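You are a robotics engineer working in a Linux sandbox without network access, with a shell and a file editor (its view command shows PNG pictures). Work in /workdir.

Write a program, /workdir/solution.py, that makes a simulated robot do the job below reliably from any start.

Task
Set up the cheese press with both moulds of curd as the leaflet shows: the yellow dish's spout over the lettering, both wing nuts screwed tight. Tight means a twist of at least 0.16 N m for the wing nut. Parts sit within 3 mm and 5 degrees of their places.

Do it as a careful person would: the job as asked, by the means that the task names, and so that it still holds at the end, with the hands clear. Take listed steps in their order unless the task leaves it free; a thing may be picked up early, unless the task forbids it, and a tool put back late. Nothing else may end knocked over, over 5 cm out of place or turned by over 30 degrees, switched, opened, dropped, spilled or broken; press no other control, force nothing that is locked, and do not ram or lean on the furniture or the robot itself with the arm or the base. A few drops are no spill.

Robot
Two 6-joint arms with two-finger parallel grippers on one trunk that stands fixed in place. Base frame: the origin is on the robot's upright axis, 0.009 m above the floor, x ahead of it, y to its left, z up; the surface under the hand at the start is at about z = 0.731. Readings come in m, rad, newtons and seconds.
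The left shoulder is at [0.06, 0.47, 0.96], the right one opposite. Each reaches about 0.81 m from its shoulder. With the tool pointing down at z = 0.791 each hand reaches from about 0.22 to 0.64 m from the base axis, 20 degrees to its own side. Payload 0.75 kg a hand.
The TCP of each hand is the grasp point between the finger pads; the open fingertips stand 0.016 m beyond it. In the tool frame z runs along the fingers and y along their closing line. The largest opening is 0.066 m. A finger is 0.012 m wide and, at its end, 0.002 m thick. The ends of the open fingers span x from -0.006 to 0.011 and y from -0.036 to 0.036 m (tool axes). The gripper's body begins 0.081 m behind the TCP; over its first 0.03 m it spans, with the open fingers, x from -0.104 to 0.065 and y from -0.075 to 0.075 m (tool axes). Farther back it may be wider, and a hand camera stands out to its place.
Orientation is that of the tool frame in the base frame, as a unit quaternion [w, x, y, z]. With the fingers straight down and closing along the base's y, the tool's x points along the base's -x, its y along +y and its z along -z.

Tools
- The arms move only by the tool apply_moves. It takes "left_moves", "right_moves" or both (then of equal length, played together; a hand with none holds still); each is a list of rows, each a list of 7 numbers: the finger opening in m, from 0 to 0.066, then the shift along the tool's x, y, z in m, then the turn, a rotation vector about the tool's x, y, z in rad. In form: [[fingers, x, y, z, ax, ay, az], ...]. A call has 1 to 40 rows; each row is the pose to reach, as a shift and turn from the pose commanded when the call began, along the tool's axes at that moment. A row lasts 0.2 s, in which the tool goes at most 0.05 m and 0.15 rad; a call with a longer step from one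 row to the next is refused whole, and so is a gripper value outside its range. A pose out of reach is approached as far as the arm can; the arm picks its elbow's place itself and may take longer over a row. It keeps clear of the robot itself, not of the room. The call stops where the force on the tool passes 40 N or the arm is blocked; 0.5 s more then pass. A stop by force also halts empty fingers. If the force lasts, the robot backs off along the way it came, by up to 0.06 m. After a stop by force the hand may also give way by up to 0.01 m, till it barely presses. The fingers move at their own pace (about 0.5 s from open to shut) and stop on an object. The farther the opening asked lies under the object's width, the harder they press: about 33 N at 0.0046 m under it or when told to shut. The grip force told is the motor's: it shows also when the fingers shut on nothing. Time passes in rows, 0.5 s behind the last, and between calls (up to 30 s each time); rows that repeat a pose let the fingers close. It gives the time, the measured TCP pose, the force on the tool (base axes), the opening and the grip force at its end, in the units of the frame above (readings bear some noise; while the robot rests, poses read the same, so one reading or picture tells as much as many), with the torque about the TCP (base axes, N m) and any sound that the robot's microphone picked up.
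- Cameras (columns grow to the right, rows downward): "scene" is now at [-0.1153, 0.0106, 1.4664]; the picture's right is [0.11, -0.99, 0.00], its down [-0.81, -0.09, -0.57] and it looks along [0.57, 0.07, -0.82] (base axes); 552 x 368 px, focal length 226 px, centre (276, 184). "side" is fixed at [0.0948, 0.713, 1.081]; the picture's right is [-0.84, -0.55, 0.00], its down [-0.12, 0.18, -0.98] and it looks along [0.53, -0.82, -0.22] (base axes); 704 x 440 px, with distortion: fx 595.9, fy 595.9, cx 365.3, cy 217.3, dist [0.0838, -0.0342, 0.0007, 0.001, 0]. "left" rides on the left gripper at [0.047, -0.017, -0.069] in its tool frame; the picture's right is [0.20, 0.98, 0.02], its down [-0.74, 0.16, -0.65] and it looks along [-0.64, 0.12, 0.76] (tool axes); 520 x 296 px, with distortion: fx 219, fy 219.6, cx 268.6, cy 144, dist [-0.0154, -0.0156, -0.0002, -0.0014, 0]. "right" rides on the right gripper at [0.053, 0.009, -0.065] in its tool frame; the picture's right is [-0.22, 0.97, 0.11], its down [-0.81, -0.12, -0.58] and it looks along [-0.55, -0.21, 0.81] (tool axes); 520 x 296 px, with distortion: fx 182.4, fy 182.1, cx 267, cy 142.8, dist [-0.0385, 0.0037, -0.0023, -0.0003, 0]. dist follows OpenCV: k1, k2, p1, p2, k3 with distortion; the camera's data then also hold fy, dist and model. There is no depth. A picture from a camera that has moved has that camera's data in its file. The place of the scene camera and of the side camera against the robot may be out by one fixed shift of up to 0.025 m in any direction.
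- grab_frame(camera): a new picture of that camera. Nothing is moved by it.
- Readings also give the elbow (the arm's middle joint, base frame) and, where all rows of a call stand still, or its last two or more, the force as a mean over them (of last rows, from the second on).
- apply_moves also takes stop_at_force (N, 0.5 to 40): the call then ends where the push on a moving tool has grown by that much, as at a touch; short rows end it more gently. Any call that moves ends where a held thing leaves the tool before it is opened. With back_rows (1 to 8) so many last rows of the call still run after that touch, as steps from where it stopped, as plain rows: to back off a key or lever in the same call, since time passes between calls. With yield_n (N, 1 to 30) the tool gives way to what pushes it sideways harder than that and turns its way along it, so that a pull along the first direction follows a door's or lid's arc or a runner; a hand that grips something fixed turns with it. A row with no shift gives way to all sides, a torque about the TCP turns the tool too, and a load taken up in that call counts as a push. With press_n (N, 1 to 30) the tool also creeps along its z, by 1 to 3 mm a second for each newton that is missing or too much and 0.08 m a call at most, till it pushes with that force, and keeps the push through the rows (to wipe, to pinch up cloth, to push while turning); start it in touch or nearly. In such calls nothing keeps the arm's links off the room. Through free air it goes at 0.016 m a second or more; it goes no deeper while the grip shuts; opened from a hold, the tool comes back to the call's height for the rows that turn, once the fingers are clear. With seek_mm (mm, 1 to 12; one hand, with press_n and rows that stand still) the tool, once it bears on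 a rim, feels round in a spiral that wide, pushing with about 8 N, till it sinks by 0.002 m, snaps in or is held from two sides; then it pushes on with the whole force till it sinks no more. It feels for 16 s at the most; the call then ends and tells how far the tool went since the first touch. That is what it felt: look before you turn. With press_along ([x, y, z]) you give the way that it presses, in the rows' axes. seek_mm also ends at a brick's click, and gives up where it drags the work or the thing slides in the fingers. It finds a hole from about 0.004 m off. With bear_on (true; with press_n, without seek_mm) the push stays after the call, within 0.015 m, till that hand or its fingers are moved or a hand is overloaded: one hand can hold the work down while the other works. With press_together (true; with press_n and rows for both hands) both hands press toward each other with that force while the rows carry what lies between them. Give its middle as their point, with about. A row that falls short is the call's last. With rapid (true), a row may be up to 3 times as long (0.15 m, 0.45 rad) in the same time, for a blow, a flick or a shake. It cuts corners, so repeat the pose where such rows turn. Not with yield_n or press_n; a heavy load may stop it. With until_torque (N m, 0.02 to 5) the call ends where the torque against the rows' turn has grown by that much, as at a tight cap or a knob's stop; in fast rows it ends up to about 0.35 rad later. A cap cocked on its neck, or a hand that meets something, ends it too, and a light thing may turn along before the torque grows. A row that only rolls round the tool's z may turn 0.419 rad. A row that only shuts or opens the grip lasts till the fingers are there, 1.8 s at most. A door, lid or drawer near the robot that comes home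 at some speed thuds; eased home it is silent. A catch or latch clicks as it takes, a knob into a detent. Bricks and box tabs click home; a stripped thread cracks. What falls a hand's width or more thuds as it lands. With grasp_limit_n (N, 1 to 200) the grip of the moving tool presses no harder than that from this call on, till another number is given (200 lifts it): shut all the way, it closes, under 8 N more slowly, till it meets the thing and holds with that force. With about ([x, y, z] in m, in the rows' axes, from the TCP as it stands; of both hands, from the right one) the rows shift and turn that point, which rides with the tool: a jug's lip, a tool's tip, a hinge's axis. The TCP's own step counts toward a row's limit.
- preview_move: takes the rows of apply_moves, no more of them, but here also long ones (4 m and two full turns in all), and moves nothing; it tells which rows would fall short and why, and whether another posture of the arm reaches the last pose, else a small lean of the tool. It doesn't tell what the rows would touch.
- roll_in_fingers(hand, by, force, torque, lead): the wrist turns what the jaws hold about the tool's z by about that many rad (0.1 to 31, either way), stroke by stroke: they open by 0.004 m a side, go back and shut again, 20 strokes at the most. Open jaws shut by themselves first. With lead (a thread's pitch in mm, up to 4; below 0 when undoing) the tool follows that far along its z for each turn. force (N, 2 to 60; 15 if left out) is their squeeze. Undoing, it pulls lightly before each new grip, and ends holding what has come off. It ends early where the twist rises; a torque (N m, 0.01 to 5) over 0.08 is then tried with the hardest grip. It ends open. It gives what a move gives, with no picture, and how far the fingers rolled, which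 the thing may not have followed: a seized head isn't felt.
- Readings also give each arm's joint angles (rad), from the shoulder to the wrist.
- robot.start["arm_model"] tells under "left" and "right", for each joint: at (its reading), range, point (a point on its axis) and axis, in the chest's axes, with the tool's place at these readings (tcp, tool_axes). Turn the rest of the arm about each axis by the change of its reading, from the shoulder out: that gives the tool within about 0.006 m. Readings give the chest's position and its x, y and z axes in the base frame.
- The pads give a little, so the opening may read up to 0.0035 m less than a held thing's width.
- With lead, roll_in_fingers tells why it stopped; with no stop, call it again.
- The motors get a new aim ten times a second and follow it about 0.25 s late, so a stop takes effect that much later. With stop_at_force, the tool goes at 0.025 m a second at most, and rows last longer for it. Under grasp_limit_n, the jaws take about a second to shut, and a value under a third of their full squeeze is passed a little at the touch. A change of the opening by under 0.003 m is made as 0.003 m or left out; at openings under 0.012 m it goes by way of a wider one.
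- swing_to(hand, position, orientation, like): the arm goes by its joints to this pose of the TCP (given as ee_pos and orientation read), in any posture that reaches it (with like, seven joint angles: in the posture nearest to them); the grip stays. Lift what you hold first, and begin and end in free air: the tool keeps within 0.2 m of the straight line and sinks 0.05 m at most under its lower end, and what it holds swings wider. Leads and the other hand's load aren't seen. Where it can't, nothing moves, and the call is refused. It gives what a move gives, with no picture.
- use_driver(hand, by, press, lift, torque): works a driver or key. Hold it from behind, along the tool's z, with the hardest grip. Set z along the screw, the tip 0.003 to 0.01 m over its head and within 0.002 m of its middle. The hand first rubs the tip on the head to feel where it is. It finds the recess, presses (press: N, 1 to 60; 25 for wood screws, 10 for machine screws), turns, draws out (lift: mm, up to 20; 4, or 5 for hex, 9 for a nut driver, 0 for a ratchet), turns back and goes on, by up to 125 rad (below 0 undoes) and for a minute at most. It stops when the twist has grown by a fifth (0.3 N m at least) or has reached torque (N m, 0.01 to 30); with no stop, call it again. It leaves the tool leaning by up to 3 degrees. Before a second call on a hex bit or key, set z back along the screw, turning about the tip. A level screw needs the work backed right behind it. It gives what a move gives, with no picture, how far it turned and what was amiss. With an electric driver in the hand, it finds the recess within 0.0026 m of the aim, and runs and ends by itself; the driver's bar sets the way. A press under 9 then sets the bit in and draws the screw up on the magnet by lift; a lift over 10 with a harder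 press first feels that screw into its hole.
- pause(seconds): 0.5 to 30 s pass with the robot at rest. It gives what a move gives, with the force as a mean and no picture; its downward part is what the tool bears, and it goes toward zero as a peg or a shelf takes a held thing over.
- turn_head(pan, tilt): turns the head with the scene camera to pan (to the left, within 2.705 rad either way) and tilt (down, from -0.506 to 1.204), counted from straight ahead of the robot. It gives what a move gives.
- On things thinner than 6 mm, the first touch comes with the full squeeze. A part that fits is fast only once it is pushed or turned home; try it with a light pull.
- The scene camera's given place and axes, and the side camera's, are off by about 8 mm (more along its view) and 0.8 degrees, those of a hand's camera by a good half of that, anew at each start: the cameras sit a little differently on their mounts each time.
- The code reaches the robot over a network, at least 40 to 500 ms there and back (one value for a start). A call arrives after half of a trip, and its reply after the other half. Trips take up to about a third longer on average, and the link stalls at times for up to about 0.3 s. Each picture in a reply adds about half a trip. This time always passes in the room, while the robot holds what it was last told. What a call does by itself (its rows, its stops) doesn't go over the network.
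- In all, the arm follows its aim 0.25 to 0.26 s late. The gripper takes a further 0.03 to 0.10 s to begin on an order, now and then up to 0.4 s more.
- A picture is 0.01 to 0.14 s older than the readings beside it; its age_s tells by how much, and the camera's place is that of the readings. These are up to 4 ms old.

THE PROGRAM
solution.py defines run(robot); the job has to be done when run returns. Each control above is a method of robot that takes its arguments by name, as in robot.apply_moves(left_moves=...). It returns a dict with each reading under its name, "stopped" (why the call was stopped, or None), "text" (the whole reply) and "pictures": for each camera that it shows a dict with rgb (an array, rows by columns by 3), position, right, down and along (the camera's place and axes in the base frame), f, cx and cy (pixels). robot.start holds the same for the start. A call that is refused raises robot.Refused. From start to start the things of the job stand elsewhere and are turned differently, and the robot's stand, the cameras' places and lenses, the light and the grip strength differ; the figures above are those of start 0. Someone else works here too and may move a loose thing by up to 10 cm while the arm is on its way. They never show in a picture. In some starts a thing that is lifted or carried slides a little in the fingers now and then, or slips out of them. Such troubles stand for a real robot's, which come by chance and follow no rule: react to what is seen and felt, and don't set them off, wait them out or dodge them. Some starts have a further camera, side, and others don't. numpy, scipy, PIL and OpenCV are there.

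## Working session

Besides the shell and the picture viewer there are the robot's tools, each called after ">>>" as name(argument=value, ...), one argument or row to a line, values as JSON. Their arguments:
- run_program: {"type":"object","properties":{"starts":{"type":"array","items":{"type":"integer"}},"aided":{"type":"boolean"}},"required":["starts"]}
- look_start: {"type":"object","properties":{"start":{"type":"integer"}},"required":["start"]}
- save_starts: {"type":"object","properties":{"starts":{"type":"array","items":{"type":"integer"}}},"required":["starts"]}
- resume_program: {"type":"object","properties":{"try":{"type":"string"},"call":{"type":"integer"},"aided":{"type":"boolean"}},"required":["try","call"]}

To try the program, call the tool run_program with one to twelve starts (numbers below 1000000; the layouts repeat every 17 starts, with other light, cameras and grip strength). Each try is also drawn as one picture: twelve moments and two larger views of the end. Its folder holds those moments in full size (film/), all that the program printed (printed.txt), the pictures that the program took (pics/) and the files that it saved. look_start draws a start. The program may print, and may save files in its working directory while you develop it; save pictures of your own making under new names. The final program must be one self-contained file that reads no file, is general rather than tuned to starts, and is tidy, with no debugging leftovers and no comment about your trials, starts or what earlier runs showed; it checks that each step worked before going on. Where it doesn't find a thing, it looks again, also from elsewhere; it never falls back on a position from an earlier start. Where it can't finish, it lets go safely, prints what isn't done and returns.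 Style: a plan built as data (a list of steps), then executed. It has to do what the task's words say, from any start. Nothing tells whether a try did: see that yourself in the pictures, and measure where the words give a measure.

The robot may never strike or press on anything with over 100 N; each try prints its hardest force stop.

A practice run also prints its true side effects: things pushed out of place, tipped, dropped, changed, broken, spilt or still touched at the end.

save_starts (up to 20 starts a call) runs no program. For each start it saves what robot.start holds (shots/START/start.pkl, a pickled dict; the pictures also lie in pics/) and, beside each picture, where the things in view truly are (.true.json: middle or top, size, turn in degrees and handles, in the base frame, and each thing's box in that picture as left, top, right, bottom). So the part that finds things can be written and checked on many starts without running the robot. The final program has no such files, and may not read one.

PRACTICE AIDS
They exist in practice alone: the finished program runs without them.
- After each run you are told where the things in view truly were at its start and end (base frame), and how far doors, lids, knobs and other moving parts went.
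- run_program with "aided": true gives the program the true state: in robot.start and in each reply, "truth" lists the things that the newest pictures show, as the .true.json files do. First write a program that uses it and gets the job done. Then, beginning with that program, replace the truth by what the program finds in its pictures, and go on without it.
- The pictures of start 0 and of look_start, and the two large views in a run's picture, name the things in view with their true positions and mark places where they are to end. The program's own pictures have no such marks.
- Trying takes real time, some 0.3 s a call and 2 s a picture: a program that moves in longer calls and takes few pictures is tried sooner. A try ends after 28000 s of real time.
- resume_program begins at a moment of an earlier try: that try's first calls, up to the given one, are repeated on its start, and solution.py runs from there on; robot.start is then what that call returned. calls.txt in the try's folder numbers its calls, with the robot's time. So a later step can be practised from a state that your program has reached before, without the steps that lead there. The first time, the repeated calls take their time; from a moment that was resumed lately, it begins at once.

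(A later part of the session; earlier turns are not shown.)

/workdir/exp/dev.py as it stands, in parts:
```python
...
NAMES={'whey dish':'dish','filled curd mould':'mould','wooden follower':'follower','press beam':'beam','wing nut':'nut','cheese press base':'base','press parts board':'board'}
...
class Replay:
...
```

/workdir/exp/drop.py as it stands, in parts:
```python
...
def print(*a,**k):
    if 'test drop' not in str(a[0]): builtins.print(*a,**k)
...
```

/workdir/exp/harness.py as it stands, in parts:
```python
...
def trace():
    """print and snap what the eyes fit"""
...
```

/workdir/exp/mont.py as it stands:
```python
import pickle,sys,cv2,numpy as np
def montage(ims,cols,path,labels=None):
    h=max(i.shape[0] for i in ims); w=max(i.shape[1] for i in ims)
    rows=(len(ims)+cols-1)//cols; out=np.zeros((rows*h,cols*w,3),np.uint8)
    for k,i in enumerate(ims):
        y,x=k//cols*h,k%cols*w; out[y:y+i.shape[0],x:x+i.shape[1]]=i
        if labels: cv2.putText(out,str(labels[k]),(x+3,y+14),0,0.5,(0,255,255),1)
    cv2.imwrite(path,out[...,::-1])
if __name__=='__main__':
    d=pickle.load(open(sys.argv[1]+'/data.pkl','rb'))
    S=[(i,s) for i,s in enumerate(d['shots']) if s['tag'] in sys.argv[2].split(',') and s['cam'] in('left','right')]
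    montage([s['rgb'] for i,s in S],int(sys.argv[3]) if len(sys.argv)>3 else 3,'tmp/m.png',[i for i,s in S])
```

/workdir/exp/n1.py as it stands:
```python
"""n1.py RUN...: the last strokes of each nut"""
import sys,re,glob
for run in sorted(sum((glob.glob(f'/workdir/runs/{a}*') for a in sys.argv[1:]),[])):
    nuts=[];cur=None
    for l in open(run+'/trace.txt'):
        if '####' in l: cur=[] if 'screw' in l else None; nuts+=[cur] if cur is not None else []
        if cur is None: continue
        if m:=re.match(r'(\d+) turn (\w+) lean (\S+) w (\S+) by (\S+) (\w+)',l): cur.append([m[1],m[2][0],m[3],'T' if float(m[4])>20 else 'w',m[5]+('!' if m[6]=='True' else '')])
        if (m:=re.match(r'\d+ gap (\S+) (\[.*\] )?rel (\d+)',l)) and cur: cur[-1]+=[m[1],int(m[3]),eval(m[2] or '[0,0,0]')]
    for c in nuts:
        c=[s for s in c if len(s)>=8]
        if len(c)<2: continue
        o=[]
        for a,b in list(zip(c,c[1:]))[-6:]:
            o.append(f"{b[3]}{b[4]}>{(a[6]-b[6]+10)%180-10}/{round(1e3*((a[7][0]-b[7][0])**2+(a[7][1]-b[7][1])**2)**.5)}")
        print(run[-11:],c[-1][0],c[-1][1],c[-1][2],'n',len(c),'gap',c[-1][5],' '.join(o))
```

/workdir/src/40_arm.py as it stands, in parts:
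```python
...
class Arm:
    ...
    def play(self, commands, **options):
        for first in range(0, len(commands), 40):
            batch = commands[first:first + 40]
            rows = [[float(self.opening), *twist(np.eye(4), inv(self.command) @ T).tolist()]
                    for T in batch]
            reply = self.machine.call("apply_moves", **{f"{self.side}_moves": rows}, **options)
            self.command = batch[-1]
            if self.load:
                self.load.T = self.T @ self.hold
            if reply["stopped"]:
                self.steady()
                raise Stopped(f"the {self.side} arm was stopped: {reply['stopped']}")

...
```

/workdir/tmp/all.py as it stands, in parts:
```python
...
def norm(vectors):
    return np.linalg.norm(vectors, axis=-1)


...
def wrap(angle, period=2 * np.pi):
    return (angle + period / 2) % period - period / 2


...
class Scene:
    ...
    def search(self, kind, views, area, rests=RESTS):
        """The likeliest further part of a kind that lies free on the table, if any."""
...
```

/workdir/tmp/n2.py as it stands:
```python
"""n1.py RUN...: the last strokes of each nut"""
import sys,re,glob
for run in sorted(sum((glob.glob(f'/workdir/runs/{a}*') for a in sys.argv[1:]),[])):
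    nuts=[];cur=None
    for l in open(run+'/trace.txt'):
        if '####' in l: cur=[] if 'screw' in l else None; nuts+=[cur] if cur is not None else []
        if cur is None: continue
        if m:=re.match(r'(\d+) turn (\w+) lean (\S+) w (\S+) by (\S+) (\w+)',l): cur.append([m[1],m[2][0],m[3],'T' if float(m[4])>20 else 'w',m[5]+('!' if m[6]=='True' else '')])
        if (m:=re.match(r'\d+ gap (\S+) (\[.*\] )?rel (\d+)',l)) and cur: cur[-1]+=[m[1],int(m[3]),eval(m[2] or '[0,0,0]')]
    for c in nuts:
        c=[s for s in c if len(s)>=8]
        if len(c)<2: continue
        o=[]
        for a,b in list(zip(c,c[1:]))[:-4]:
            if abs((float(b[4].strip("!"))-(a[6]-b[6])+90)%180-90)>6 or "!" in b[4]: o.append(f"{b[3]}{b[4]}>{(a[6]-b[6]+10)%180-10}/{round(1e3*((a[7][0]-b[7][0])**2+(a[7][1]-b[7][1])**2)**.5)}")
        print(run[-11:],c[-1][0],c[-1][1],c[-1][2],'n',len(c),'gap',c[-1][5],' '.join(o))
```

>>> run_program(
  starts=[96,97,98,99,100,101,114,115,116,117,118,86],
  aided=true,
)

```text
start 96: the program ran to its end; ended at 1212 s after 591 calls; force stops 0; side effects: none; picture: runs/048_start96/film.png
truly, at the start (base frame, m): whey dish middle [0.479, 0.184, 0.756], turned -125.0 degrees; filled curd mould middle [0.676, 0.128, 0.778], turned -14.0 degrees; wooden follower middle [0.679, 0.204, 0.768], turned 23.0 degrees; filled curd mould middle [0.369, -0.491, 0.778], turned 145.0 degrees; wooden follower middle [0.477, -0.341, 0.768], turned -26.0 degrees; press beam middle [0.637, -0.167, 0.754], turned 85.0 degrees; wing nut middle [0.567, -0.326, 0.756], turned 51.0 degrees; wing nut middle [0.499, -0.493, 0.756], turned -63.0 degrees; cheese press base middle [0.495, -0.159, 0.827], turned -94.0 degrees; press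 parts board middle [0.533, -0.162, 0.743], turned -94.0 degrees; oak tile frame middle [0.351, -0.148, 0.651], turned -94.0 degrees; tile parts board middle [0.388, -0.151, 0.641], turned -94.0 degrees
truly, at the end (base frame, m): whey dish middle [0.475, -0.156, 0.789], turned -93.0 degrees; filled curd mould middle [0.491, -0.116, 0.816], turned 43.0 degrees; wooden follower middle [0.491, -0.116, 0.854], turned -18.0 degrees; filled curd mould middle [0.487, -0.197, 0.816], turned 179.0 degrees; wooden follower middle [0.487, -0.197, 0.854], turned 106.0 degrees; press beam middle [0.487, -0.156, 0.887], turned 87.0 degrees; wing nut middle [0.494, -0.054, 0.909], turned -153.0 degrees; wing nut middle [0.483, -0.259, 0.909], turned -107.0 degrees
undone []

start 97: the program ran to its end; ended at 1154 s after 549 calls; force stops 0; side effects: none; picture: runs/048_start97/film.png
truly, at the start (base frame, m): whey dish middle [0.392, 0.23, 0.755], turned 178.0 degrees; filled curd mould middle [0.642, 0.235, 0.778], turned 70.0 degrees; wooden follower middle [0.427, -0.362, 0.768], turned -41.0 degrees; filled curd mould middle [0.516, 0.302, 0.778], turned -140.0 degrees; wooden follower middle [0.388, -0.225, 0.768], turned -165.0 degrees; press beam middle [0.617, -0.076, 0.753], turned 99.0 degrees; wing nut middle [0.64, -0.245, 0.755], turned -58.0 degrees; wing nut middle [0.509, -0.4, 0.755], turned -154.0 degrees; cheese press base middle [0.48, -0.054, 0.83], turned -90.0 degrees; press parts board middle [0.52, -0.054, 0.741], turned -90.0 degrees
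truly, at the end (base frame, m): whey dish middle [0.466, -0.054, 0.79], turned -90.0 degrees; filled curd mould middle [0.479, -0.096, 0.818], turned 2.0 degrees; wooden follower middle [0.478, -0.097, 0.858], turned -68.0 degrees; filled curd mould middle [0.48, -0.013, 0.818], turned 145.0 degrees; wooden follower middle [0.479, -0.013, 0.858], turned -116.0 degrees; press beam middle [0.479, -0.053, 0.892], turned 90.0 degrees; wing nut middle [0.48, 0.053, 0.915], turned -148.0 degrees; wing nut middle [0.479, -0.162, 0.915], turned 20.0 degrees
undone []

start 98: the program ran to its end; ended at 1366 s after 642 calls; force stops 0; side effects: none; picture: runs/048_start98/film.png
truly, at the start (base frame, m): whey dish middle [0.388, 0.114, 0.764], turned -149.0 degrees; filled curd mould middle [0.441, -0.329, 0.789], turned -147.0 degrees; wooden follower middle [0.651, 0.1, 0.779], turned -21.0 degrees; filled curd mould middle [0.5, -0.495, 0.789], turned 154.0 degrees; wooden follower middle [0.555, 0.127, 0.779], turned 46.0 degrees; press beam middle [0.619, -0.122, 0.764], turned 90.0 degrees; wing nut middle [0.533, -0.321, 0.766], turned 23.0 degrees; wing nut middle [0.597, -0.509, 0.766], turned -63.0 degrees; cheese press base middle [0.507, -0.134, 0.841], turned -92.0 degrees; press parts board middle [0.547, -0.136, 0.752], turned -92.0 degrees
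truly, at the end (base frame, m): whey dish middle [0.465, -0.109, 0.801], turned -107.0 degrees; filled curd mould middle [0.491, -0.072, 0.829], turned 112.0 degrees; wooden follower middle [0.467, -0.153, 0.868], turned 104.0 degrees; filled curd mould middle [0.467, -0.153, 0.829], turned -139.0 degrees; wooden follower middle [0.491, -0.072, 0.868], turned -20.0 degrees; press beam middle [0.479, -0.112, 0.903], turned 73.0 degrees; wing nut middle [0.511, -0.01, 0.926], turned 55.0 degrees; wing nut middle [0.449, -0.216, 0.926], turned 163.0 degrees
Could not put a follower on the left curd: the follower is no longer where it was.
undone []

start 99: the program ran to its end; ended at 1785 s after 687 calls; force stops 0; side effects: none; picture: runs/048_start99/film.png
truly, at the start (base frame, m): whey dish middle [0.397, 0.149, 0.754], turned -13.0 degrees; filled curd mould middle [0.547, 0.264, 0.777], turned -149.0 degrees; wooden follower middle [0.475, -0.329, 0.767], turned -59.0 degrees; filled curd mould middle [0.386, -0.521, 0.777], turned -166.0 degrees; wooden follower middle [0.67, 0.205, 0.767], turned 118.0 degrees; press beam middle [0.635, -0.134, 0.752], turned 93.0 degrees; wing nut middle [0.634, -0.33, 0.754], turned 60.0 degrees; wing nut middle [0.56, -0.529, 0.754], turned 178.0 degrees; cheese press base middle [0.488, -0.158, 0.829], turned -89.0 degrees; press parts board middle [0.527, -0.157, 0.74], turned -89.0 degrees
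truly, at the end (base frame, m): whey dish middle [0.472, -0.157, 0.789], turned -89.0 degrees; filled curd mould middle [0.485, -0.115, 0.817], turned -63.0 degrees; wooden follower middle [0.487, -0.198, 0.856], turned -69.0 degrees; filled curd mould middle [0.487, -0.198, 0.817], turned 31.0 degrees; wooden follower middle [0.485, -0.115, 0.856], turned 90.0 degrees; press beam middle [0.485, -0.157, 0.891], turned 91.0 degrees; wing nut middle [0.483, -0.05, 0.913], turned -31.0 degrees; wing nut middle [0.488, -0.265, 0.913], turned -92.0 degrees
Could not put the dish on the base, spout over the lettering: the right arm was stopped: stopped in row 30 (right hand): the held thing left the tool; the commanded pose is now the measured one.
undone []

start 100: the program ran to its end; ended at 1351 s after 657 calls; force stops 0; side effects: none; picture: runs/048_start100/film.png
truly, at the start (base frame, m): whey dish middle [0.422, 0.297, 0.758], turned 163.0 degrees; filled curd mould middle [0.595, 0.222, 0.781], turned -180.0 degrees; wooden follower middle [0.471, -0.219, 0.771], turned -20.0 degrees; filled curd mould middle [0.457, -0.38, 0.781], turned -83.0 degrees; wooden follower middle [0.708, 0.322, 0.767], turned -12.0 degrees; press beam middle [0.652, -0.169, 0.756], turned -86.0 degrees; wing nut middle [0.547, -0.224, 0.758], turned -119.0 degrees; wing nut middle [0.611, -0.293, 0.758], turned 75.0 degrees; cheese press base middle [0.498, 0.002, 0.833], turned -91.0 degrees; press parts board middle [0.538, 0.001, 0.744], turned -91.0 degrees
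truly, at the end (base frame, m): whey dish middle [0.48, 0.0, 0.793], turned -93.0 degrees; filled curd mould middle [0.497, 0.041, 0.821], turned 169.0 degrees; wooden follower middle [0.493, -0.041, 0.86], turned 85.0 degrees; filled curd mould middle [0.493, -0.041, 0.821], turned 151.0 degrees; wooden follower middle [0.498, 0.041, 0.86], turned -3.0 degrees; press beam middle [0.495, 0.0, 0.895], turned -92.0 degrees; wing nut middle [0.499, 0.107, 0.918], turned -143.0 degrees; wing nut middle [0.491, -0.108, 0.918], turned 66.0 degrees
Could not lower the beam over the studs: the beam sits too awkwardly in the fingers.
undone []

start 101: the program ran to its end; ended at 1393 s after 598 calls; force stops 0; side effects: none; picture: runs/048_start101/film.png
truly, at the start (base frame, m): whey dish middle [0.422, 0.25, 0.757], turned -96.0 degrees; filled curd mould middle [0.38, -0.269, 0.774], turned 62.0 degrees; wooden follower middle [0.569, 0.222, 0.77], turned -10.0 degrees; filled curd mould middle [0.382, -0.388, 0.774], turned -150.0 degrees; wooden follower middle [0.588, 0.3, 0.77], turned -5.0 degrees; press beam middle [0.63, -0.151, 0.755], turned 75.0 degrees; wing nut middle [0.521, -0.256, 0.757], turned -146.0 degrees; wing nut middle [0.539, -0.351, 0.757], turned 77.0 degrees; cheese press base middle [0.499, -0.073, 0.83], turned -87.0 degrees; press parts board middle [0.538, -0.071, 0.744], turned -87.0 degrees
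truly, at the end (base frame, m): whey dish middle [0.499, -0.084, 0.791], turned -93.0 degrees; filled curd mould middle [0.515, -0.044, 0.819], turned -83.0 degrees; wooden follower middle [0.511, -0.126, 0.857], turned 16.0 degrees; filled curd mould middle [0.51, -0.125, 0.819], turned 118.0 degrees; wooden follower middle [0.515, -0.044, 0.857], turned 32.0 degrees; press beam middle [0.513, -0.086, 0.891], turned 87.0 degrees; wing nut middle [0.519, 0.02, 0.913], turned -94.0 degrees; wing nut middle [0.508, -0.19, 0.913], turned -172.0 degrees
undone []

start 114: the program ran to its end; ended at 1250 s after 592 calls; force stops 0; side effects: none; picture: runs/048_start114/film.png
truly, at the start (base frame, m): whey dish middle [0.392, 0.23, 0.755], turned 178.0 degrees; filled curd mould middle [0.642, 0.235, 0.778], turned 70.0 degrees; wooden follower middle [0.427, -0.362, 0.768], turned -41.0 degrees; filled curd mould middle [0.516, 0.302, 0.778], turned -140.0 degrees; wooden follower middle [0.388, -0.225, 0.768], turned -165.0 degrees; press beam middle [0.617, -0.076, 0.753], turned 99.0 degrees; wing nut middle [0.64, -0.245, 0.755], turned -58.0 degrees; wing nut middle [0.509, -0.4, 0.755], turned -154.0 degrees; cheese press base middle [0.48, -0.054, 0.83], turned -90.0 degrees; press parts board middle [0.52, -0.054, 0.741], turned -90.0 degrees
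truly, at the end (base frame, m): whey dish middle [0.467, -0.056, 0.79], turned -90.0 degrees; filled curd mould middle [0.482, -0.098, 0.818], turned 6.0 degrees; wooden follower middle [0.482, -0.097, 0.858], turned 2.0 degrees; filled curd mould middle [0.482, -0.015, 0.818], turned 150.0 degrees; wooden follower middle [0.481, -0.014, 0.858], turned -40.0 degrees; press beam middle [0.48, -0.055, 0.892], turned 90.0 degrees; wing nut middle [0.482, 0.052, 0.915], turned -146.0 degrees; wing nut middle [0.481, -0.163, 0.915], turned -55.0 degrees
Could not lower the beam over the studs: the beam has shifted.
Could not lower the beam over the studs: the beam has shifted.
undone []

start 115: the program ran to its end; ended at 1404 s after 614 calls; force stops 0; side effects: none; picture: runs/048_start115/film.png
truly, at the start (base frame, m): whey dish middle [0.388, 0.114, 0.764], turned -149.0 degrees; filled curd mould middle [0.441, -0.328, 0.789], turned -147.0 degrees; wooden follower middle [0.651, 0.1, 0.779], turned -21.0 degrees; filled curd mould middle [0.5, -0.494, 0.789], turned 154.0 degrees; wooden follower middle [0.555, 0.127, 0.779], turned 46.0 degrees; press beam middle [0.619, -0.122, 0.764], turned 90.0 degrees; wing nut middle [0.533, -0.321, 0.766], turned 23.0 degrees; wing nut middle [0.598, -0.509, 0.766], turned -63.0 degrees; cheese press base middle [0.507, -0.134, 0.841], turned -92.0 degrees; press parts board middle [0.547, -0.135, 0.752], turned -92.0 degrees; leaflet middle [0.811, -0.137, 0.875], turned -92.0 degrees
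truly, at the end (base frame, m): whey dish middle [0.488, -0.131, 0.801], turned -90.0 degrees; filled curd mould middle [0.503, -0.089, 0.829], turned 143.0 degrees; wooden follower middle [0.502, -0.172, 0.868], turned 99.0 degrees; filled curd mould middle [0.502, -0.172, 0.829], turned -124.0 degrees; wooden follower middle [0.502, -0.089, 0.868], turned 98.0 degrees; press beam middle [0.501, -0.131, 0.903], turned 90.0 degrees; wing nut middle [0.502, -0.024, 0.926], turned 56.0 degrees; wing nut middle [0.502, -0.239, 0.926], turned -31.0 degrees
Could not put a follower on the right curd: the follower is no longer where it was.
undone []

start 116: the program ran to its end; ended at 1501 s after 684 calls; force stops 0; side effects: none; picture: runs/048_start116/film.png
truly, at the start (base frame, m): whey dish middle [0.397, 0.149, 0.754], turned -13.0 degrees; filled curd mould middle [0.547, 0.264, 0.777], turned -149.0 degrees; wooden follower middle [0.475, -0.329, 0.767], turned -59.0 degrees; filled curd mould middle [0.386, -0.521, 0.777], turned -166.0 degrees; wooden follower middle [0.67, 0.205, 0.767], turned 118.0 degrees; press beam middle [0.635, -0.134, 0.752], turned 93.0 degrees; wing nut middle [0.634, -0.33, 0.754], turned 60.0 degrees; wing nut middle [0.56, -0.529, 0.754], turned 178.0 degrees; cheese press base middle [0.488, -0.158, 0.829], turned -89.0 degrees; press parts board middle [0.527, -0.157, 0.74], turned -89.0 degrees; oak tile frame middle [0.343, -0.16, 0.649], turned -89.0 degrees; tile parts board middle [0.382, -0.159, 0.639], turned -89.0 degrees
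truly, at the end (base frame, m): whey dish middle [0.47, -0.157, 0.789], turned -88.0 degrees; filled curd mould middle [0.483, -0.115, 0.817], turned 120.0 degrees; wooden follower middle [0.486, -0.198, 0.856], turned 87.0 degrees; filled curd mould middle [0.486, -0.199, 0.817], turned 53.0 degrees; wooden follower middle [0.484, -0.115, 0.856], turned 142.0 degrees; press beam middle [0.484, -0.157, 0.891], turned 92.0 degrees; wing nut middle [0.481, -0.05, 0.913], turned -30.0 degrees; wing nut middle [0.489, -0.264, 0.913], turned 74.0 degrees
Could not put the dish on the base, spout over the lettering: the dish does not go in.
undone []

start 117: the program ran to its end; ended at 1408 s after 693 calls; force stops 0; side effects: none; picture: runs/048_start117/film.png
truly, at the start (base frame, m): whey dish middle [0.422, 0.297, 0.758], turned 163.0 degrees; filled curd mould middle [0.595, 0.222, 0.781], turned -180.0 degrees; wooden follower middle [0.471, -0.219, 0.771], turned -20.0 degrees; filled curd mould middle [0.457, -0.38, 0.781], turned -83.0 degrees; wooden follower middle [0.708, 0.322, 0.767], turned -12.0 degrees; press beam middle [0.652, -0.169, 0.756], turned -86.0 degrees; wing nut middle [0.547, -0.224, 0.758], turned -119.0 degrees; wing nut middle [0.611, -0.293, 0.758], turned 75.0 degrees; cheese press base middle [0.498, 0.002, 0.833], turned -91.0 degrees; press parts board middle [0.538, 0.001, 0.744], turned -91.0 degrees
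truly, at the end (base frame, m): whey dish middle [0.484, 0.003, 0.793], turned -90.0 degrees; filled curd mould middle [0.498, 0.045, 0.821], turned 176.0 degrees; wooden follower middle [0.498, -0.039, 0.86], turned 63.0 degrees; filled curd mould middle [0.498, -0.039, 0.821], turned 157.0 degrees; wooden follower middle [0.498, 0.045, 0.86], turned 0.0 degrees; press beam middle [0.498, 0.004, 0.895], turned -90.0 degrees; wing nut middle [0.499, 0.11, 0.918], turned 174.0 degrees; wing nut middle [0.498, -0.105, 0.918], turned 158.0 degrees
Could not lower the beam over the studs: out of the right arm's reach.
Could not lower the beam over the studs: the beam has shifted.
Could not lower the beam over the studs: the beam is no longer where it was.
undone []

start 118: the program ran to its end; ended at 1345 s after 628 calls; force stops 0; side effects: none; picture: runs/048_start118/film.png
truly, at the start (base frame, m): whey dish middle [0.422, 0.25, 0.757], turned -96.0 degrees; filled curd mould middle [0.38, -0.269, 0.774], turned 62.0 degrees; wooden follower middle [0.569, 0.222, 0.77], turned -10.0 degrees; filled curd mould middle [0.382, -0.388, 0.774], turned -150.0 degrees; wooden follower middle [0.588, 0.3, 0.77], turned -5.0 degrees; press beam middle [0.63, -0.151, 0.755], turned 75.0 degrees; wing nut middle [0.521, -0.256, 0.757], turned -146.0 degrees; wing nut middle [0.539, -0.351, 0.757], turned 77.0 degrees; cheese press base middle [0.499, -0.073, 0.83], turned -87.0 degrees; press parts board middle [0.538, -0.071, 0.744], turned -87.0 degrees
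truly, at the end (base frame, m): whey dish middle [0.482, -0.074, 0.791], turned -87.0 degrees; filled curd mould middle [0.493, -0.032, 0.819], turned -82.0 degrees; wooden follower middle [0.499, -0.114, 0.857], turned 24.0 degrees; filled curd mould middle [0.499, -0.114, 0.819], turned 97.0 degrees; wooden follower middle [0.493, -0.031, 0.857], turned 65.0 degrees; press beam middle [0.496, -0.074, 0.891], turned 94.0 degrees; wing nut middle [0.489, 0.032, 0.913], turned -88.0 degrees; wing nut middle [0.504, -0.178, 0.913], turned -132.0 degrees
Could not stand the right mould in the dish: the mould is no longer where it was.
undone []

start 86: the program ran to its end; ended at 1255 s after 591 calls; force stops 0; side effects: none; picture: runs/048_start86/film.png
truly, at the start (base frame, m): whey dish middle [0.443, 0.151, 0.757], turned 159.0 degrees; filled curd mould middle [0.4, -0.263, 0.78], turned 143.0 degrees; wooden follower middle [0.354, -0.031, 0.765], turned -84.0 degrees; filled curd mould middle [0.451, -0.475, 0.78], turned -6.0 degrees; wooden follower middle [0.687, 0.246, 0.765], turned -74.0 degrees; press beam middle [0.599, -0.167, 0.755], turned 76.0 degrees; wing nut middle [0.528, -0.309, 0.757], turned 167.0 degrees; wing nut middle [0.653, -0.374, 0.757], turned -33.0 degrees; cheese press base middle [0.481, -0.084, 0.831], turned -90.0 degrees; press parts board middle [0.52, -0.084, 0.743], turned -90.0 degrees; tile parts board middle [0.375, -0.084, 0.642], turned -90.0 degrees
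truly, at the end (base frame, m): whey dish middle [0.468, -0.085, 0.792], turned -91.0 degrees; filled curd mould middle [0.483, -0.043, 0.819], turned 71.0 degrees; wooden follower middle [0.481, -0.126, 0.859], turned -153.0 degrees; filled curd mould middle [0.482, -0.126, 0.819], turned -12.0 degrees; wooden follower middle [0.483, -0.042, 0.859], turned -30.0 degrees; press beam middle [0.482, -0.084, 0.893], turned 89.0 degrees; wing nut middle [0.483, 0.022, 0.916], turned -60.0 degrees; wing nut middle [0.481, -0.191, 0.916], turned 158.0 degrees
Could not put a follower on the left curd: the follower is no longer where it was.
undone []
```

```bash
cd /workdir && cat exp/n2.py; grep -n "####" runs/048_start98/trace.txt | cut -c1-100; cd exp; python n2.py 048_start98 2>&1 | cut -c1-200 | head -70
```

```text
"""n2.py RUN [k]: twist about the stud at the end of the last strokes"""
from dev import *
import re
K=int(os.environ.get('K',9))
for run in sorted(sum((glob.glob(f'/workdir/runs/{a}*') for a in sys.argv[1:]),[])):
    R=Replay(run.split('/')[-1]); L=[l for l in open(run+'/trace.txt',errors='ignore') if re.search('####| turn | gap ',l)]; log={int(l.split()[0]):l for l in open(run+'/log.txt')}; out=[]; rel=0; head=''
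    for l,m in zip(L,L[1:]+['']):
        if '####' in l:
            if out: print(run[-2:],head,' '.join(out[-K:]))
            out=[]
        if ' gap ' in l: rel=int(l.split()[-1])
        if ' turn ' in l and ' gap ' in m and '[' in m:
            w=l.split(); n=int(w[0]); h=w[2]; head=h[0]+w[4]
            while 'until_torque' not in log.get(n,''): n-=1
            r=R.tape[n]; p=re.search(r'\[.*\]',m)[0]; S=stance_of(r,h,Linkage(h)); pad=apply(S.reading,PAD); one=float(w[6])<10
            x=unit(S.reading[:3,0]*(1,1,0))*np.sign(float(w[4]) or 1); stud=pad-x*.017*one
            M=r[h+'_moment'][2]+np.cross(S.reading[:3,3]-stud,r[h+'_force'])[2]
            adv=(rel-int(m.split()[-1])-int(w[8])+130)%180-130+int(w[8])
            out.append(f"{'o' if one else 't'}{w[8]}/{adv}:{M*100:.0f}{'*' if w[9]=='True' else ''}"+(f"w{r[h+'_grip_width']*1e3:.0f}" if abs(r[h+'_grip_width']*1e3-float(w[6]))>2 else ''))
1:0 ####  find the press and its parts clock 0.0 cpu 0 real 0
3:62 ####  put the dish on the base, spout over the lettering clock 72.7 cpu 56 real 327
16:105 ####  stand the left mould in the dish clock 178.0 cpu 60 real 432
26:137 ####  stand the right mould in the dish clock 241.2 cpu 64 real 506
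36:167 ####  put a follower on the left curd clock 299.1 cpu 68 real 572
41:172 ####  put a follower on the left curd clock 320.1 cpu 69 real 587
55:221 ####  put a follower on the right curd clock 452.7 cpu 91 real 732
73:276 ####  lower the beam over the studs clock 552.5 cpu 99 real 842
88:317 ####  put a wing nut on the left stud clock 637.5 cpu 121 real 974
99:352 ####  put a wing nut on the right stud clock 696.7 cpu 125 real 1040
109:382 ####  screw the left wing nut tight clock 758.0 cpu 130 real 1102
217:550 ####  screw the right wing nut tight clock 1116.5 cpu 144 real 1495
277:641 ####  take the hands away clock 1359.4 cpu 157 real 1754
278:642 #### end cpu 157 real 1757
98 r-45 o89/89:-1 t91/91:24 o89/90:-1 t91/91:21 o88/90:-8 t91/91:48 o14/13:5* o75/1:8w0 o3/1:26*
98 r0 t180/181:5 t180/180:3 t180/180:12 t180/180:10 t180/180:9 t180/180:2 t171/171:-25* t3/3:-29* t4/4:-33*
```

```bash
cd /workdir && sed -n '109,277p' runs/048_start98/trace.txt | grep " turn \| gap \|####" | cut -c1-100 | paste - - | cut -c1-140; grep "until_torque" runs/048_start98/log.txt | sed 's/apply_moves//; s/{.*}//' | cut -c1-230 | sed -n 1,32p
```

```text
382 ####  screw the left wing nut tight clock 758.0 cpu 130 real 1102	387 gap 8.6 [0.512, -0.026, 0.933] rel 44
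390 turn right lean -45 w 50.6 by 43 False	393 gap 9.5 [0.512, -0.026, 0.932] rel 0
396 turn right lean -45 w 3.2 by 91 False	399 gap 8.3 [0.511, -0.026, 0.932] rel 88
404 turn right lean -45 w 50.6 by 90 False	407 gap 8.8 [0.511, -0.026, 0.932] rel 179
410 turn right lean -45 w 3.2 by 89 False	413 gap 7.4 [0.511, -0.026, 0.932] rel 90
416 turn right lean -45 w 50.6 by 91 False	419 gap 8.4 [0.51, -0.026, 0.931] rel 178
422 turn right lean -45 w 3.2 by 89 False	425 gap 7.0 [0.51, -0.026, 0.931] rel 88
428 turn right lean -45 w 50.6 by 90 False	431 gap 8.0 [0.51, -0.026, 0.931] rel 179
434 turn right lean -45 w 3.2 by 90 False	437 gap 6.4 [0.511, -0.026, 0.93] rel 89
440 turn right lean -45 w 50.6 by 90 False	443 gap 7.7 [0.511, -0.026, 0.93] rel 179
446 turn right lean -45 w 3.2 by 89 False	449 gap 5.2 [0.51, -0.026, 0.93] rel 90
452 turn right lean -45 w 50.6 by 91 False	455 gap 6.3 [0.51, -0.026, 0.929] rel 179
458 turn right lean -45 w 3.2 by 90 False	461 gap 4.3 [0.51, -0.026, 0.929] rel 89
464 turn right lean -45 w 50.6 by 91 False	467 gap 5.6 [0.51, -0.025, 0.929] rel 178
470 turn right lean -45 w 3.2 by 88 False	473 gap 4.4 [0.51, -0.025, 0.928] rel 89
476 turn right lean -45 w 50.6 by 92 False	479 gap 4.9 [0.51, -0.025, 0.928] rel 177
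482 turn right lean -45 w 3.2 by 87 False	485 gap 4.2 [0.51, -0.025, 0.928] rel 89
488 turn right lean -45 w 50.6 by 90 False	491 gap 4.3 [0.509, -0.025, 0.927] rel 179
494 turn right lean -45 w 3.2 by 89 False	497 gap 3.3 [0.509, -0.025, 0.927] rel 90
500 turn right lean -45 w 50.6 by 91 False	503 gap 3.0 [0.509, -0.025, 0.927] rel 179
506 turn right lean -45 w 3.2 by 89 False	509 gap 2.6 [0.509, -0.025, 0.927] rel 89
512 turn right lean -45 w 50.6 by 91 False	515 gap 3.2 [0.508, -0.025, 0.926] rel 178
518 turn right lean -45 w 3.2 by 88 False	521 gap 1.8 [0.508, -0.025, 0.926] rel 88
525 turn right lean -45 w 50.6 by 91 False	528 gap 2.7 [0.508, -0.025, 0.926] rel 177
532 turn right lean -45 w 3.2 by 14 True	535 gap 2.1 [0.506, -0.024, 0.926] rel 164
539 turn right lean -45 w 3.2 by 75 False	542 gap 4.0 [0.511, -0.009, 0.926] rel 163
547 turn right lean -45 w 3.2 by 3 True	550 gap 3.1 [0.511, -0.009, 0.926] rel 162
550 ####  screw the right wing nut tight clock 1116.5 cpu 144 real 1495	553 gap 10.0 [0.45, -0.215, 0.933] rel 165
556 turn right lean 0 w 50.6 by 76 False	559 gap 10.8 [0.45, -0.215, 0.932] rel 89
563 turn right lean 0 w 50.6 by 180 False	566 gap 9.9 [0.45, -0.215, 0.932] rel 89
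569 turn right lean 0 w 50.6 by 181 False	572 gap 9.7 [0.45, -0.215, 0.931] rel 88
575 turn right lean 0 w 50.6 by 179 False	578 gap 8.7 [0.45, -0.215, 0.931] rel 89
581 turn right lean 0 w 50.6 by 180 False	584 gap 7.8 [0.45, -0.215, 0.93] rel 89
587 turn right lean 0 w 50.6 by 180 False	590 gap 6.8 [0.449, -0.215, 0.929] rel 88
593 turn right lean 0 w 50.6 by 180 False	596 gap 6.0 [0.449, -0.215, 0.929] rel 88
599 turn right lean 0 w 50.6 by 180 False	602 gap 5.5 [0.449, -0.216, 0.928] rel 88
605 turn right lean 0 w 50.6 by 180 False	608 gap 5.5 [0.449, -0.216, 0.927] rel 88
611 turn right lean 0 w 50.6 by 180 False	614 gap 4.6 [0.449, -0.216, 0.927] rel 88
617 turn right lean 0 w 50.6 by 180 False	620 gap 4.4 [0.449, -0.216, 0.926] rel 88
624 turn right lean 0 w 50.6 by 171 True	627 gap 2.5 [0.449, -0.216, 0.926] rel 97
631 turn right lean 0 w 50.6 by 3 True	634 gap 4.0 [0.449, -0.216, 0.926] rel 94
638 turn right lean 0 w 50.6 by 4 True	641 gap 4.6 [0.449, -0.216, 0.926] rel 90
641 ####  take the hands away clock 1359.4 cpu 157 real 1754	
390  right  784.9 None [0.5057, -0.0292, 0.951] [-5.4, -11.7, 0.1] [0.1, 0.04, 0.17] 0.0506 32.6 []
396  right  798.4 None [0.4865, -0.0273, 0.9501] [-10.8, -15.3, -0.2] [0.23, 0.0, 0.12] 0.0032 33.1 []
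404  right  813.1 None [0.5036, -0.0287, 0.9478] [-9.0, -12.7, 0.4] [0.12, -0.14, 0.18] 0.0506 33.2 []
410  right  826.3 None [0.4865, -0.0278, 0.951] [-10.0, -13.8, 1.1] [0.19, -0.13, 0.15] 0.0032 32.9 []
416  right  839.8 None [0.5042, -0.0285, 0.9459] [-8.9, -13.6, -0.2] [0.2, 0.11, 0.16] 0.0506 32.8 []
422  right  853.2 None [0.4844, -0.027, 0.9491] [-12.3, -15.5, 0.6] [0.2, 0.0, 0.08] 0.0032 33.1 []
428  right  866.7 None [0.5033, -0.0283, 0.9467] [-9.5, -14.6, -0.4] [0.17, -0.06, 0.17] 0.0506 32.9 []
434  right  879.5 None [0.4861, -0.0267, 0.9492] [-9.3, -14.3, -0.3] [0.22, 0.02, 0.1] 0.0032 33.1 []
440  right  892.2 None [0.5049, -0.0283, 0.9482] [-8.6, -13.5, -0.2] [0.21, -0.07, 0.17] 0.0506 33.6 []
446  right  905.1 None [0.4841, -0.0273, 0.9466] [-9.1, -12.5, 0.4] [0.2, 0.03, 0.14] 0.0032 33.2 []
452  right  917.5 None [0.503, -0.028, 0.9445] [-7.7, -13.2, 0.3] [0.28, -0.05, 0.17] 0.0506 32.4 []
458  right  930.1 None [0.4857, -0.0272, 0.9471] [-10.2, -14.1, 0.2] [0.18, -0.05, 0.16] 0.0032 33.0 []
464  right  943.2 None [0.5031, -0.0276, 0.9429] [-11.8, -15.2, -0.3] [0.13, -0.02, 0.16] 0.0506 32.6 []
470  right  955.9 None [0.4831, -0.0263, 0.9443] [-11.2, -15.4, -0.2] [0.14, -0.15, 0.15] 0.0032 33.7 []
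476  right  969.5 None [0.5016, -0.0276, 0.9427] [-12.3, -16.3, 0.3] [0.07, 0.0, 0.16] 0.0506 32.6 []
482  right  983.8 None [0.4862, -0.0268, 0.9451] [-11.1, -14.4, 0.0] [0.2, -0.03, 0.09] 0.0032 33.2 []
488  right  997.1 None [0.5019, -0.0274, 0.9448] [-9.8, -14.4, -0.2] [0.2, 0.03, 0.16] 0.0506 32.6 []
494  right  1010.3 None [0.4844, -0.0264, 0.9439] [-9.9, -13.1, -0.2] [0.21, 0.01, 0.12] 0.0032 33.0 []
500  right  1023.4 None [0.5015, -0.0272, 0.9439] [-12.5, -13.9, 0.3] [0.21, 0.0, 0.14] 0.0506 32.6 []
506  right  1036.9 None [0.4851, -0.0261, 0.9439] [-9.8, -14.6, 0.4] [0.17, 0.01, 0.14] 0.0032 32.9 []
512  right  1050.9 None [0.5008, -0.0269, 0.9424] [-12.4, -15.6, 0.8] [0.23, 0.01, 0.1] 0.0506 33.1 []
518  right  1063.5 None [0.4851, -0.0258, 0.9439] [-12.2, -16.5, 1.6] [0.17, -0.01, 0.09] 0.0032 32.0 []
525  right  1076.8 None [0.5009, -0.0268, 0.9455] [-11.0, -14.5, -0.4] [0.3, 0.08, 0.38] 0.0506 32.9 []
531  right  1086.9 stopped in row 4 (right hand): the torque grew by the amount asked; the commanded pose is now the measured one [0.4964, -0.0489, 0.9428] [-6.6, -3.1, -0.3] [0.15, -0.18, -0.01] 0.0034 32.1 ['stopped in row 4 (ri
538  right  1099.5 stopped in row 15 (right hand): the held thing left the tool; the commanded pose is now the measured one [0.4843, -0.0279, 0.9422] [-4.0, -6.6, -1.0] [0.15, -0.07, 0.15] 0.0 25.9 ['stopped in row 15 (right hand)
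546  right  1112.6 stopped in row 3 (right hand): the torque grew by the amount asked; the commanded pose is now the measured one [0.4952, -0.0314, 0.9424] [-1.5, -1.0, -0.6] [-0.02, -0.18, 0.25] 0.0034 33.2 ['stopped in row 3 (ri
556  right  1130.7 None [0.4501, -0.2165, 0.9513] [15.6, 9.7, -0.9] [-0.18, -0.1, 0.05] 0.0506 32.8 []
563  right  1150.2 None [0.4501, -0.2159, 0.952] [12.6, 7.9, -1.3] [0.0, 0.16, 0.03] 0.0506 33.5 []
569  right  1168.7 None [0.4494, -0.2177, 0.9515] [13.0, 6.6, -3.2] [0.07, 0.28, 0.05] 0.0506 33.3 []
575  right  1187.3 None [0.4484, -0.2183, 0.9501] [11.4, 6.9, -3.0] [0.26, -0.08, 0.09] 0.0506 32.7 []
581  right  1205.6 None [0.4493, -0.2175, 0.9495] [13.7, 8.1, -0.9] [-0.1, 0.12, 0.05] 0.0506 33.1 []
587  right  1223.8 None [0.4486, -0.218, 0.9478] [16.0, 9.5, -0.5] [0.02, 0.45, 0.01] 0.0506 32.8 []
```

```bash
cd /workdir/exp && cat > n4.py <<'E'
"""n4.py RUN...: calls between which the press (by the base or the seated beam/dish) moved notably"""
from dev import *
import re
for run in sorted(sum((glob.glob(f'/workdir/runs/{a}*') for a in sys.argv[1:]),[])):
    R=Replay(run.split('/')[-1]); L=[l.split() for l in open(run+'/trace.txt',errors='ignore') if re.search('####| turn ',l)]
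    s=[int(l[0]) for l in L if 'screw' in l]
    if not s: continue
    last=first=None; out=[]
    for n in sorted(R.tape):
        t=[t for t in R.tape[n].get('truth',[]) if NAMES.get(t['name'])=='beam']
        if n<s[0] or not t or not R.tape[n]['pictures']: continue
        cur=n,np.array(t[0]['centre'][:2]),t[0]['yaw']; first=first or cur
        if last:
            d=norm(cur[1]-last[1])*1e3; a=wrap(cur[2]-last[2],180)
            if d>3.5 or abs(a)>2:
                T=[l for l in L if l[1]=='turn' and int(l[0])<=n]
                out.append(f'{n}:{d:.0f}mm/{a:.0f}d['+' '.join(f"{l[4]}{'o' if float(l[6])<10 else 't'}{l[8]}{'*' if l[9]=='True' else ''}" for l in T[-2:])+']')
        last=cur
    print(run[-12:],'total %.0fmm %.0fd'%(norm(last[1]-first[1])*1e3,wrap(last[2]-first[2],180)),*out)
E
python n4.py 042 043 048
```

```text
/042_start68 total 52mm -22d 544:11mm/-5d[-45t91 -45o89] 551:4mm/-3d[-45o89 -45o37] 558:7mm/-4d[-45o37 -45o34] 565:5mm/-2d[-45o34 -45o29] 572:10mm/-5d[-45o29 -45o28] 579:6mm/-3d[-45o28 -45o22]
/042_start69 total 2mm 0d
/042_start70 total 8mm 2d
/042_start71 total 3mm -2d
/042_start72 total 8mm 2d
/042_start73 total 13mm 4d
/042_start74 total 5mm -3d 568:4mm/-2d[-40t89 -40o89]
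/042_start75 total 3mm -1d
/042_start76 total 3mm -2d
/042_start77 total 1mm 0d
/042_start78 total 5mm -2d
/042_start79 total 7mm 1d
/043_start80 total 2mm 0d
/043_start81 total 14mm 6d 495:6mm/1d[-45t79* -45t13] 510:4mm/1d[-45t17 -45t16]
/043_start82 total 1mm 0d
/043_start83 total 4mm -1d
/043_start84 total 1mm 0d
/043_start85 total 19mm 6d 566:4mm/1d[-45o89 -45t92]
/043_start90 total 1mm -2d
/043_start91 total 4mm -2d
/043_start92 total 11mm -2d 527:8mm/-4d[-15o40* -15o54] 688:7mm/2d[-25t90 -25o89]
/043_start93 total 3mm -2d
/043_start94 total 1mm 0d
/043_start95 total 4mm 2d 673:7mm/3d[-25o17* -25o70]
048_start100 total 4mm -1d
048_start101 total 18mm -6d 496:8mm/-3d[-40o88* -40t23] 504:11mm/-3d[-40t23 -40t19]
048_start114 total 1mm 0d
048_start115 total 7mm 2d
048_start116 total 4mm 1d
048_start117 total 2mm 1d
048_start118 total 3mm 1d
/048_start86 total 0mm -1d
/048_start96 total 9mm 2d
/048_start97 total 1mm 0d
/048_start98 total 36mm -14d 542:31mm/-16d[-45o14* -45o75]
/048_start99 total 3mm 0d
```

```bash
cd /workdir/exp && python - <<'E'
import re,glob,collections
C=collections.defaultdict(list)
for run in sorted(glob.glob('/workdir/runs/04[238]*')):
    log={int(l.split()[0]):l for l in open(run+'/log.txt')}; felt=False
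    for l in open(run+'/trace.txt',errors='ignore'):
        w=l.split()
        if '####' in l: felt=False
        if len(w)>2 and w[1]=='turn':
            n=int(w[0])
            while 'until_torque' not in log.get(n,''): n-=1
            m=re.search(r'stopped in row (\d+) \(\w+ hand\): the (\w+)',log[n])
            if felt: C[('o' if float(w[6])<10 else 't')+('lean' if abs(int(w[4]))>12 else '')].append(f"{w[8]}:"+(m[2][0]+m[1] if m else '-'))
            felt|=w[9]=='True'
for k,v in C.items(): print(k,*v)
E
```

```text
t 4:t3 5:t3 11:t3 5:t3 4:t3 4:t3 10:t4 3:t3 6:t3 5:t3 3:t3 5:t3 4:t3 11:t4 10:t3 4:t3 4:t3 3:t3 6:t3 4:t3 3:t3 5:t3 3:t3 4:t3 4:t3 4:t3 3:t3 4:t3 3:t3 3:t3 10:t4 4:t3 3:t3 6:t3 3:t3 23:h4 11:t3 3:t3 3:t3 3:t3 3:t3 3:t3 3:t3 4:t3 9:t3 5:t3 4:t3 8:t3 3:t3 4:t3 4:t3 12:t4 3:t3 8:t3 4:t3 4:t3 5:t3 3:t3 3:t3 3:t3 4:t3 4:t3 3:t3
tlean 4:t3 4:t3 4:t3 3:t3 3:t3 4:t3 3:t3 2:t3 5:t3 7:t3 4:t3 4:t3 2:t3 3:t3 7:t3 2:t3 3:t3 3:t3 13:h3 17:- 16:h4 2:t3 2:t3 2:t3 6:t3 4:t3 3:t3 3:t3 3:t3 3:t3 3:t3 23:h5 19:h4 2:t2 3:t3 5:t3 3:t3 4:t3 3:t3 3:t3 4:t3 2:t3 2:t3 3:t3 3:t3
olean 5:t3 6:t3 1:t3 6:t3 4:t3 3:t3 2:t3 7:t3 0:t3 4:t3 14:- 5:t3 54:h11 5:t3 4:t3 3:t3 4:t3 25:- 70:h13 6:t3 5:t3 0:t3 1:t3 2:t3 4:t3 2:t3 75:h15 3:t3
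o 10:t4 0:t3 5:t3 3:t3 3:t3 2:t3
```

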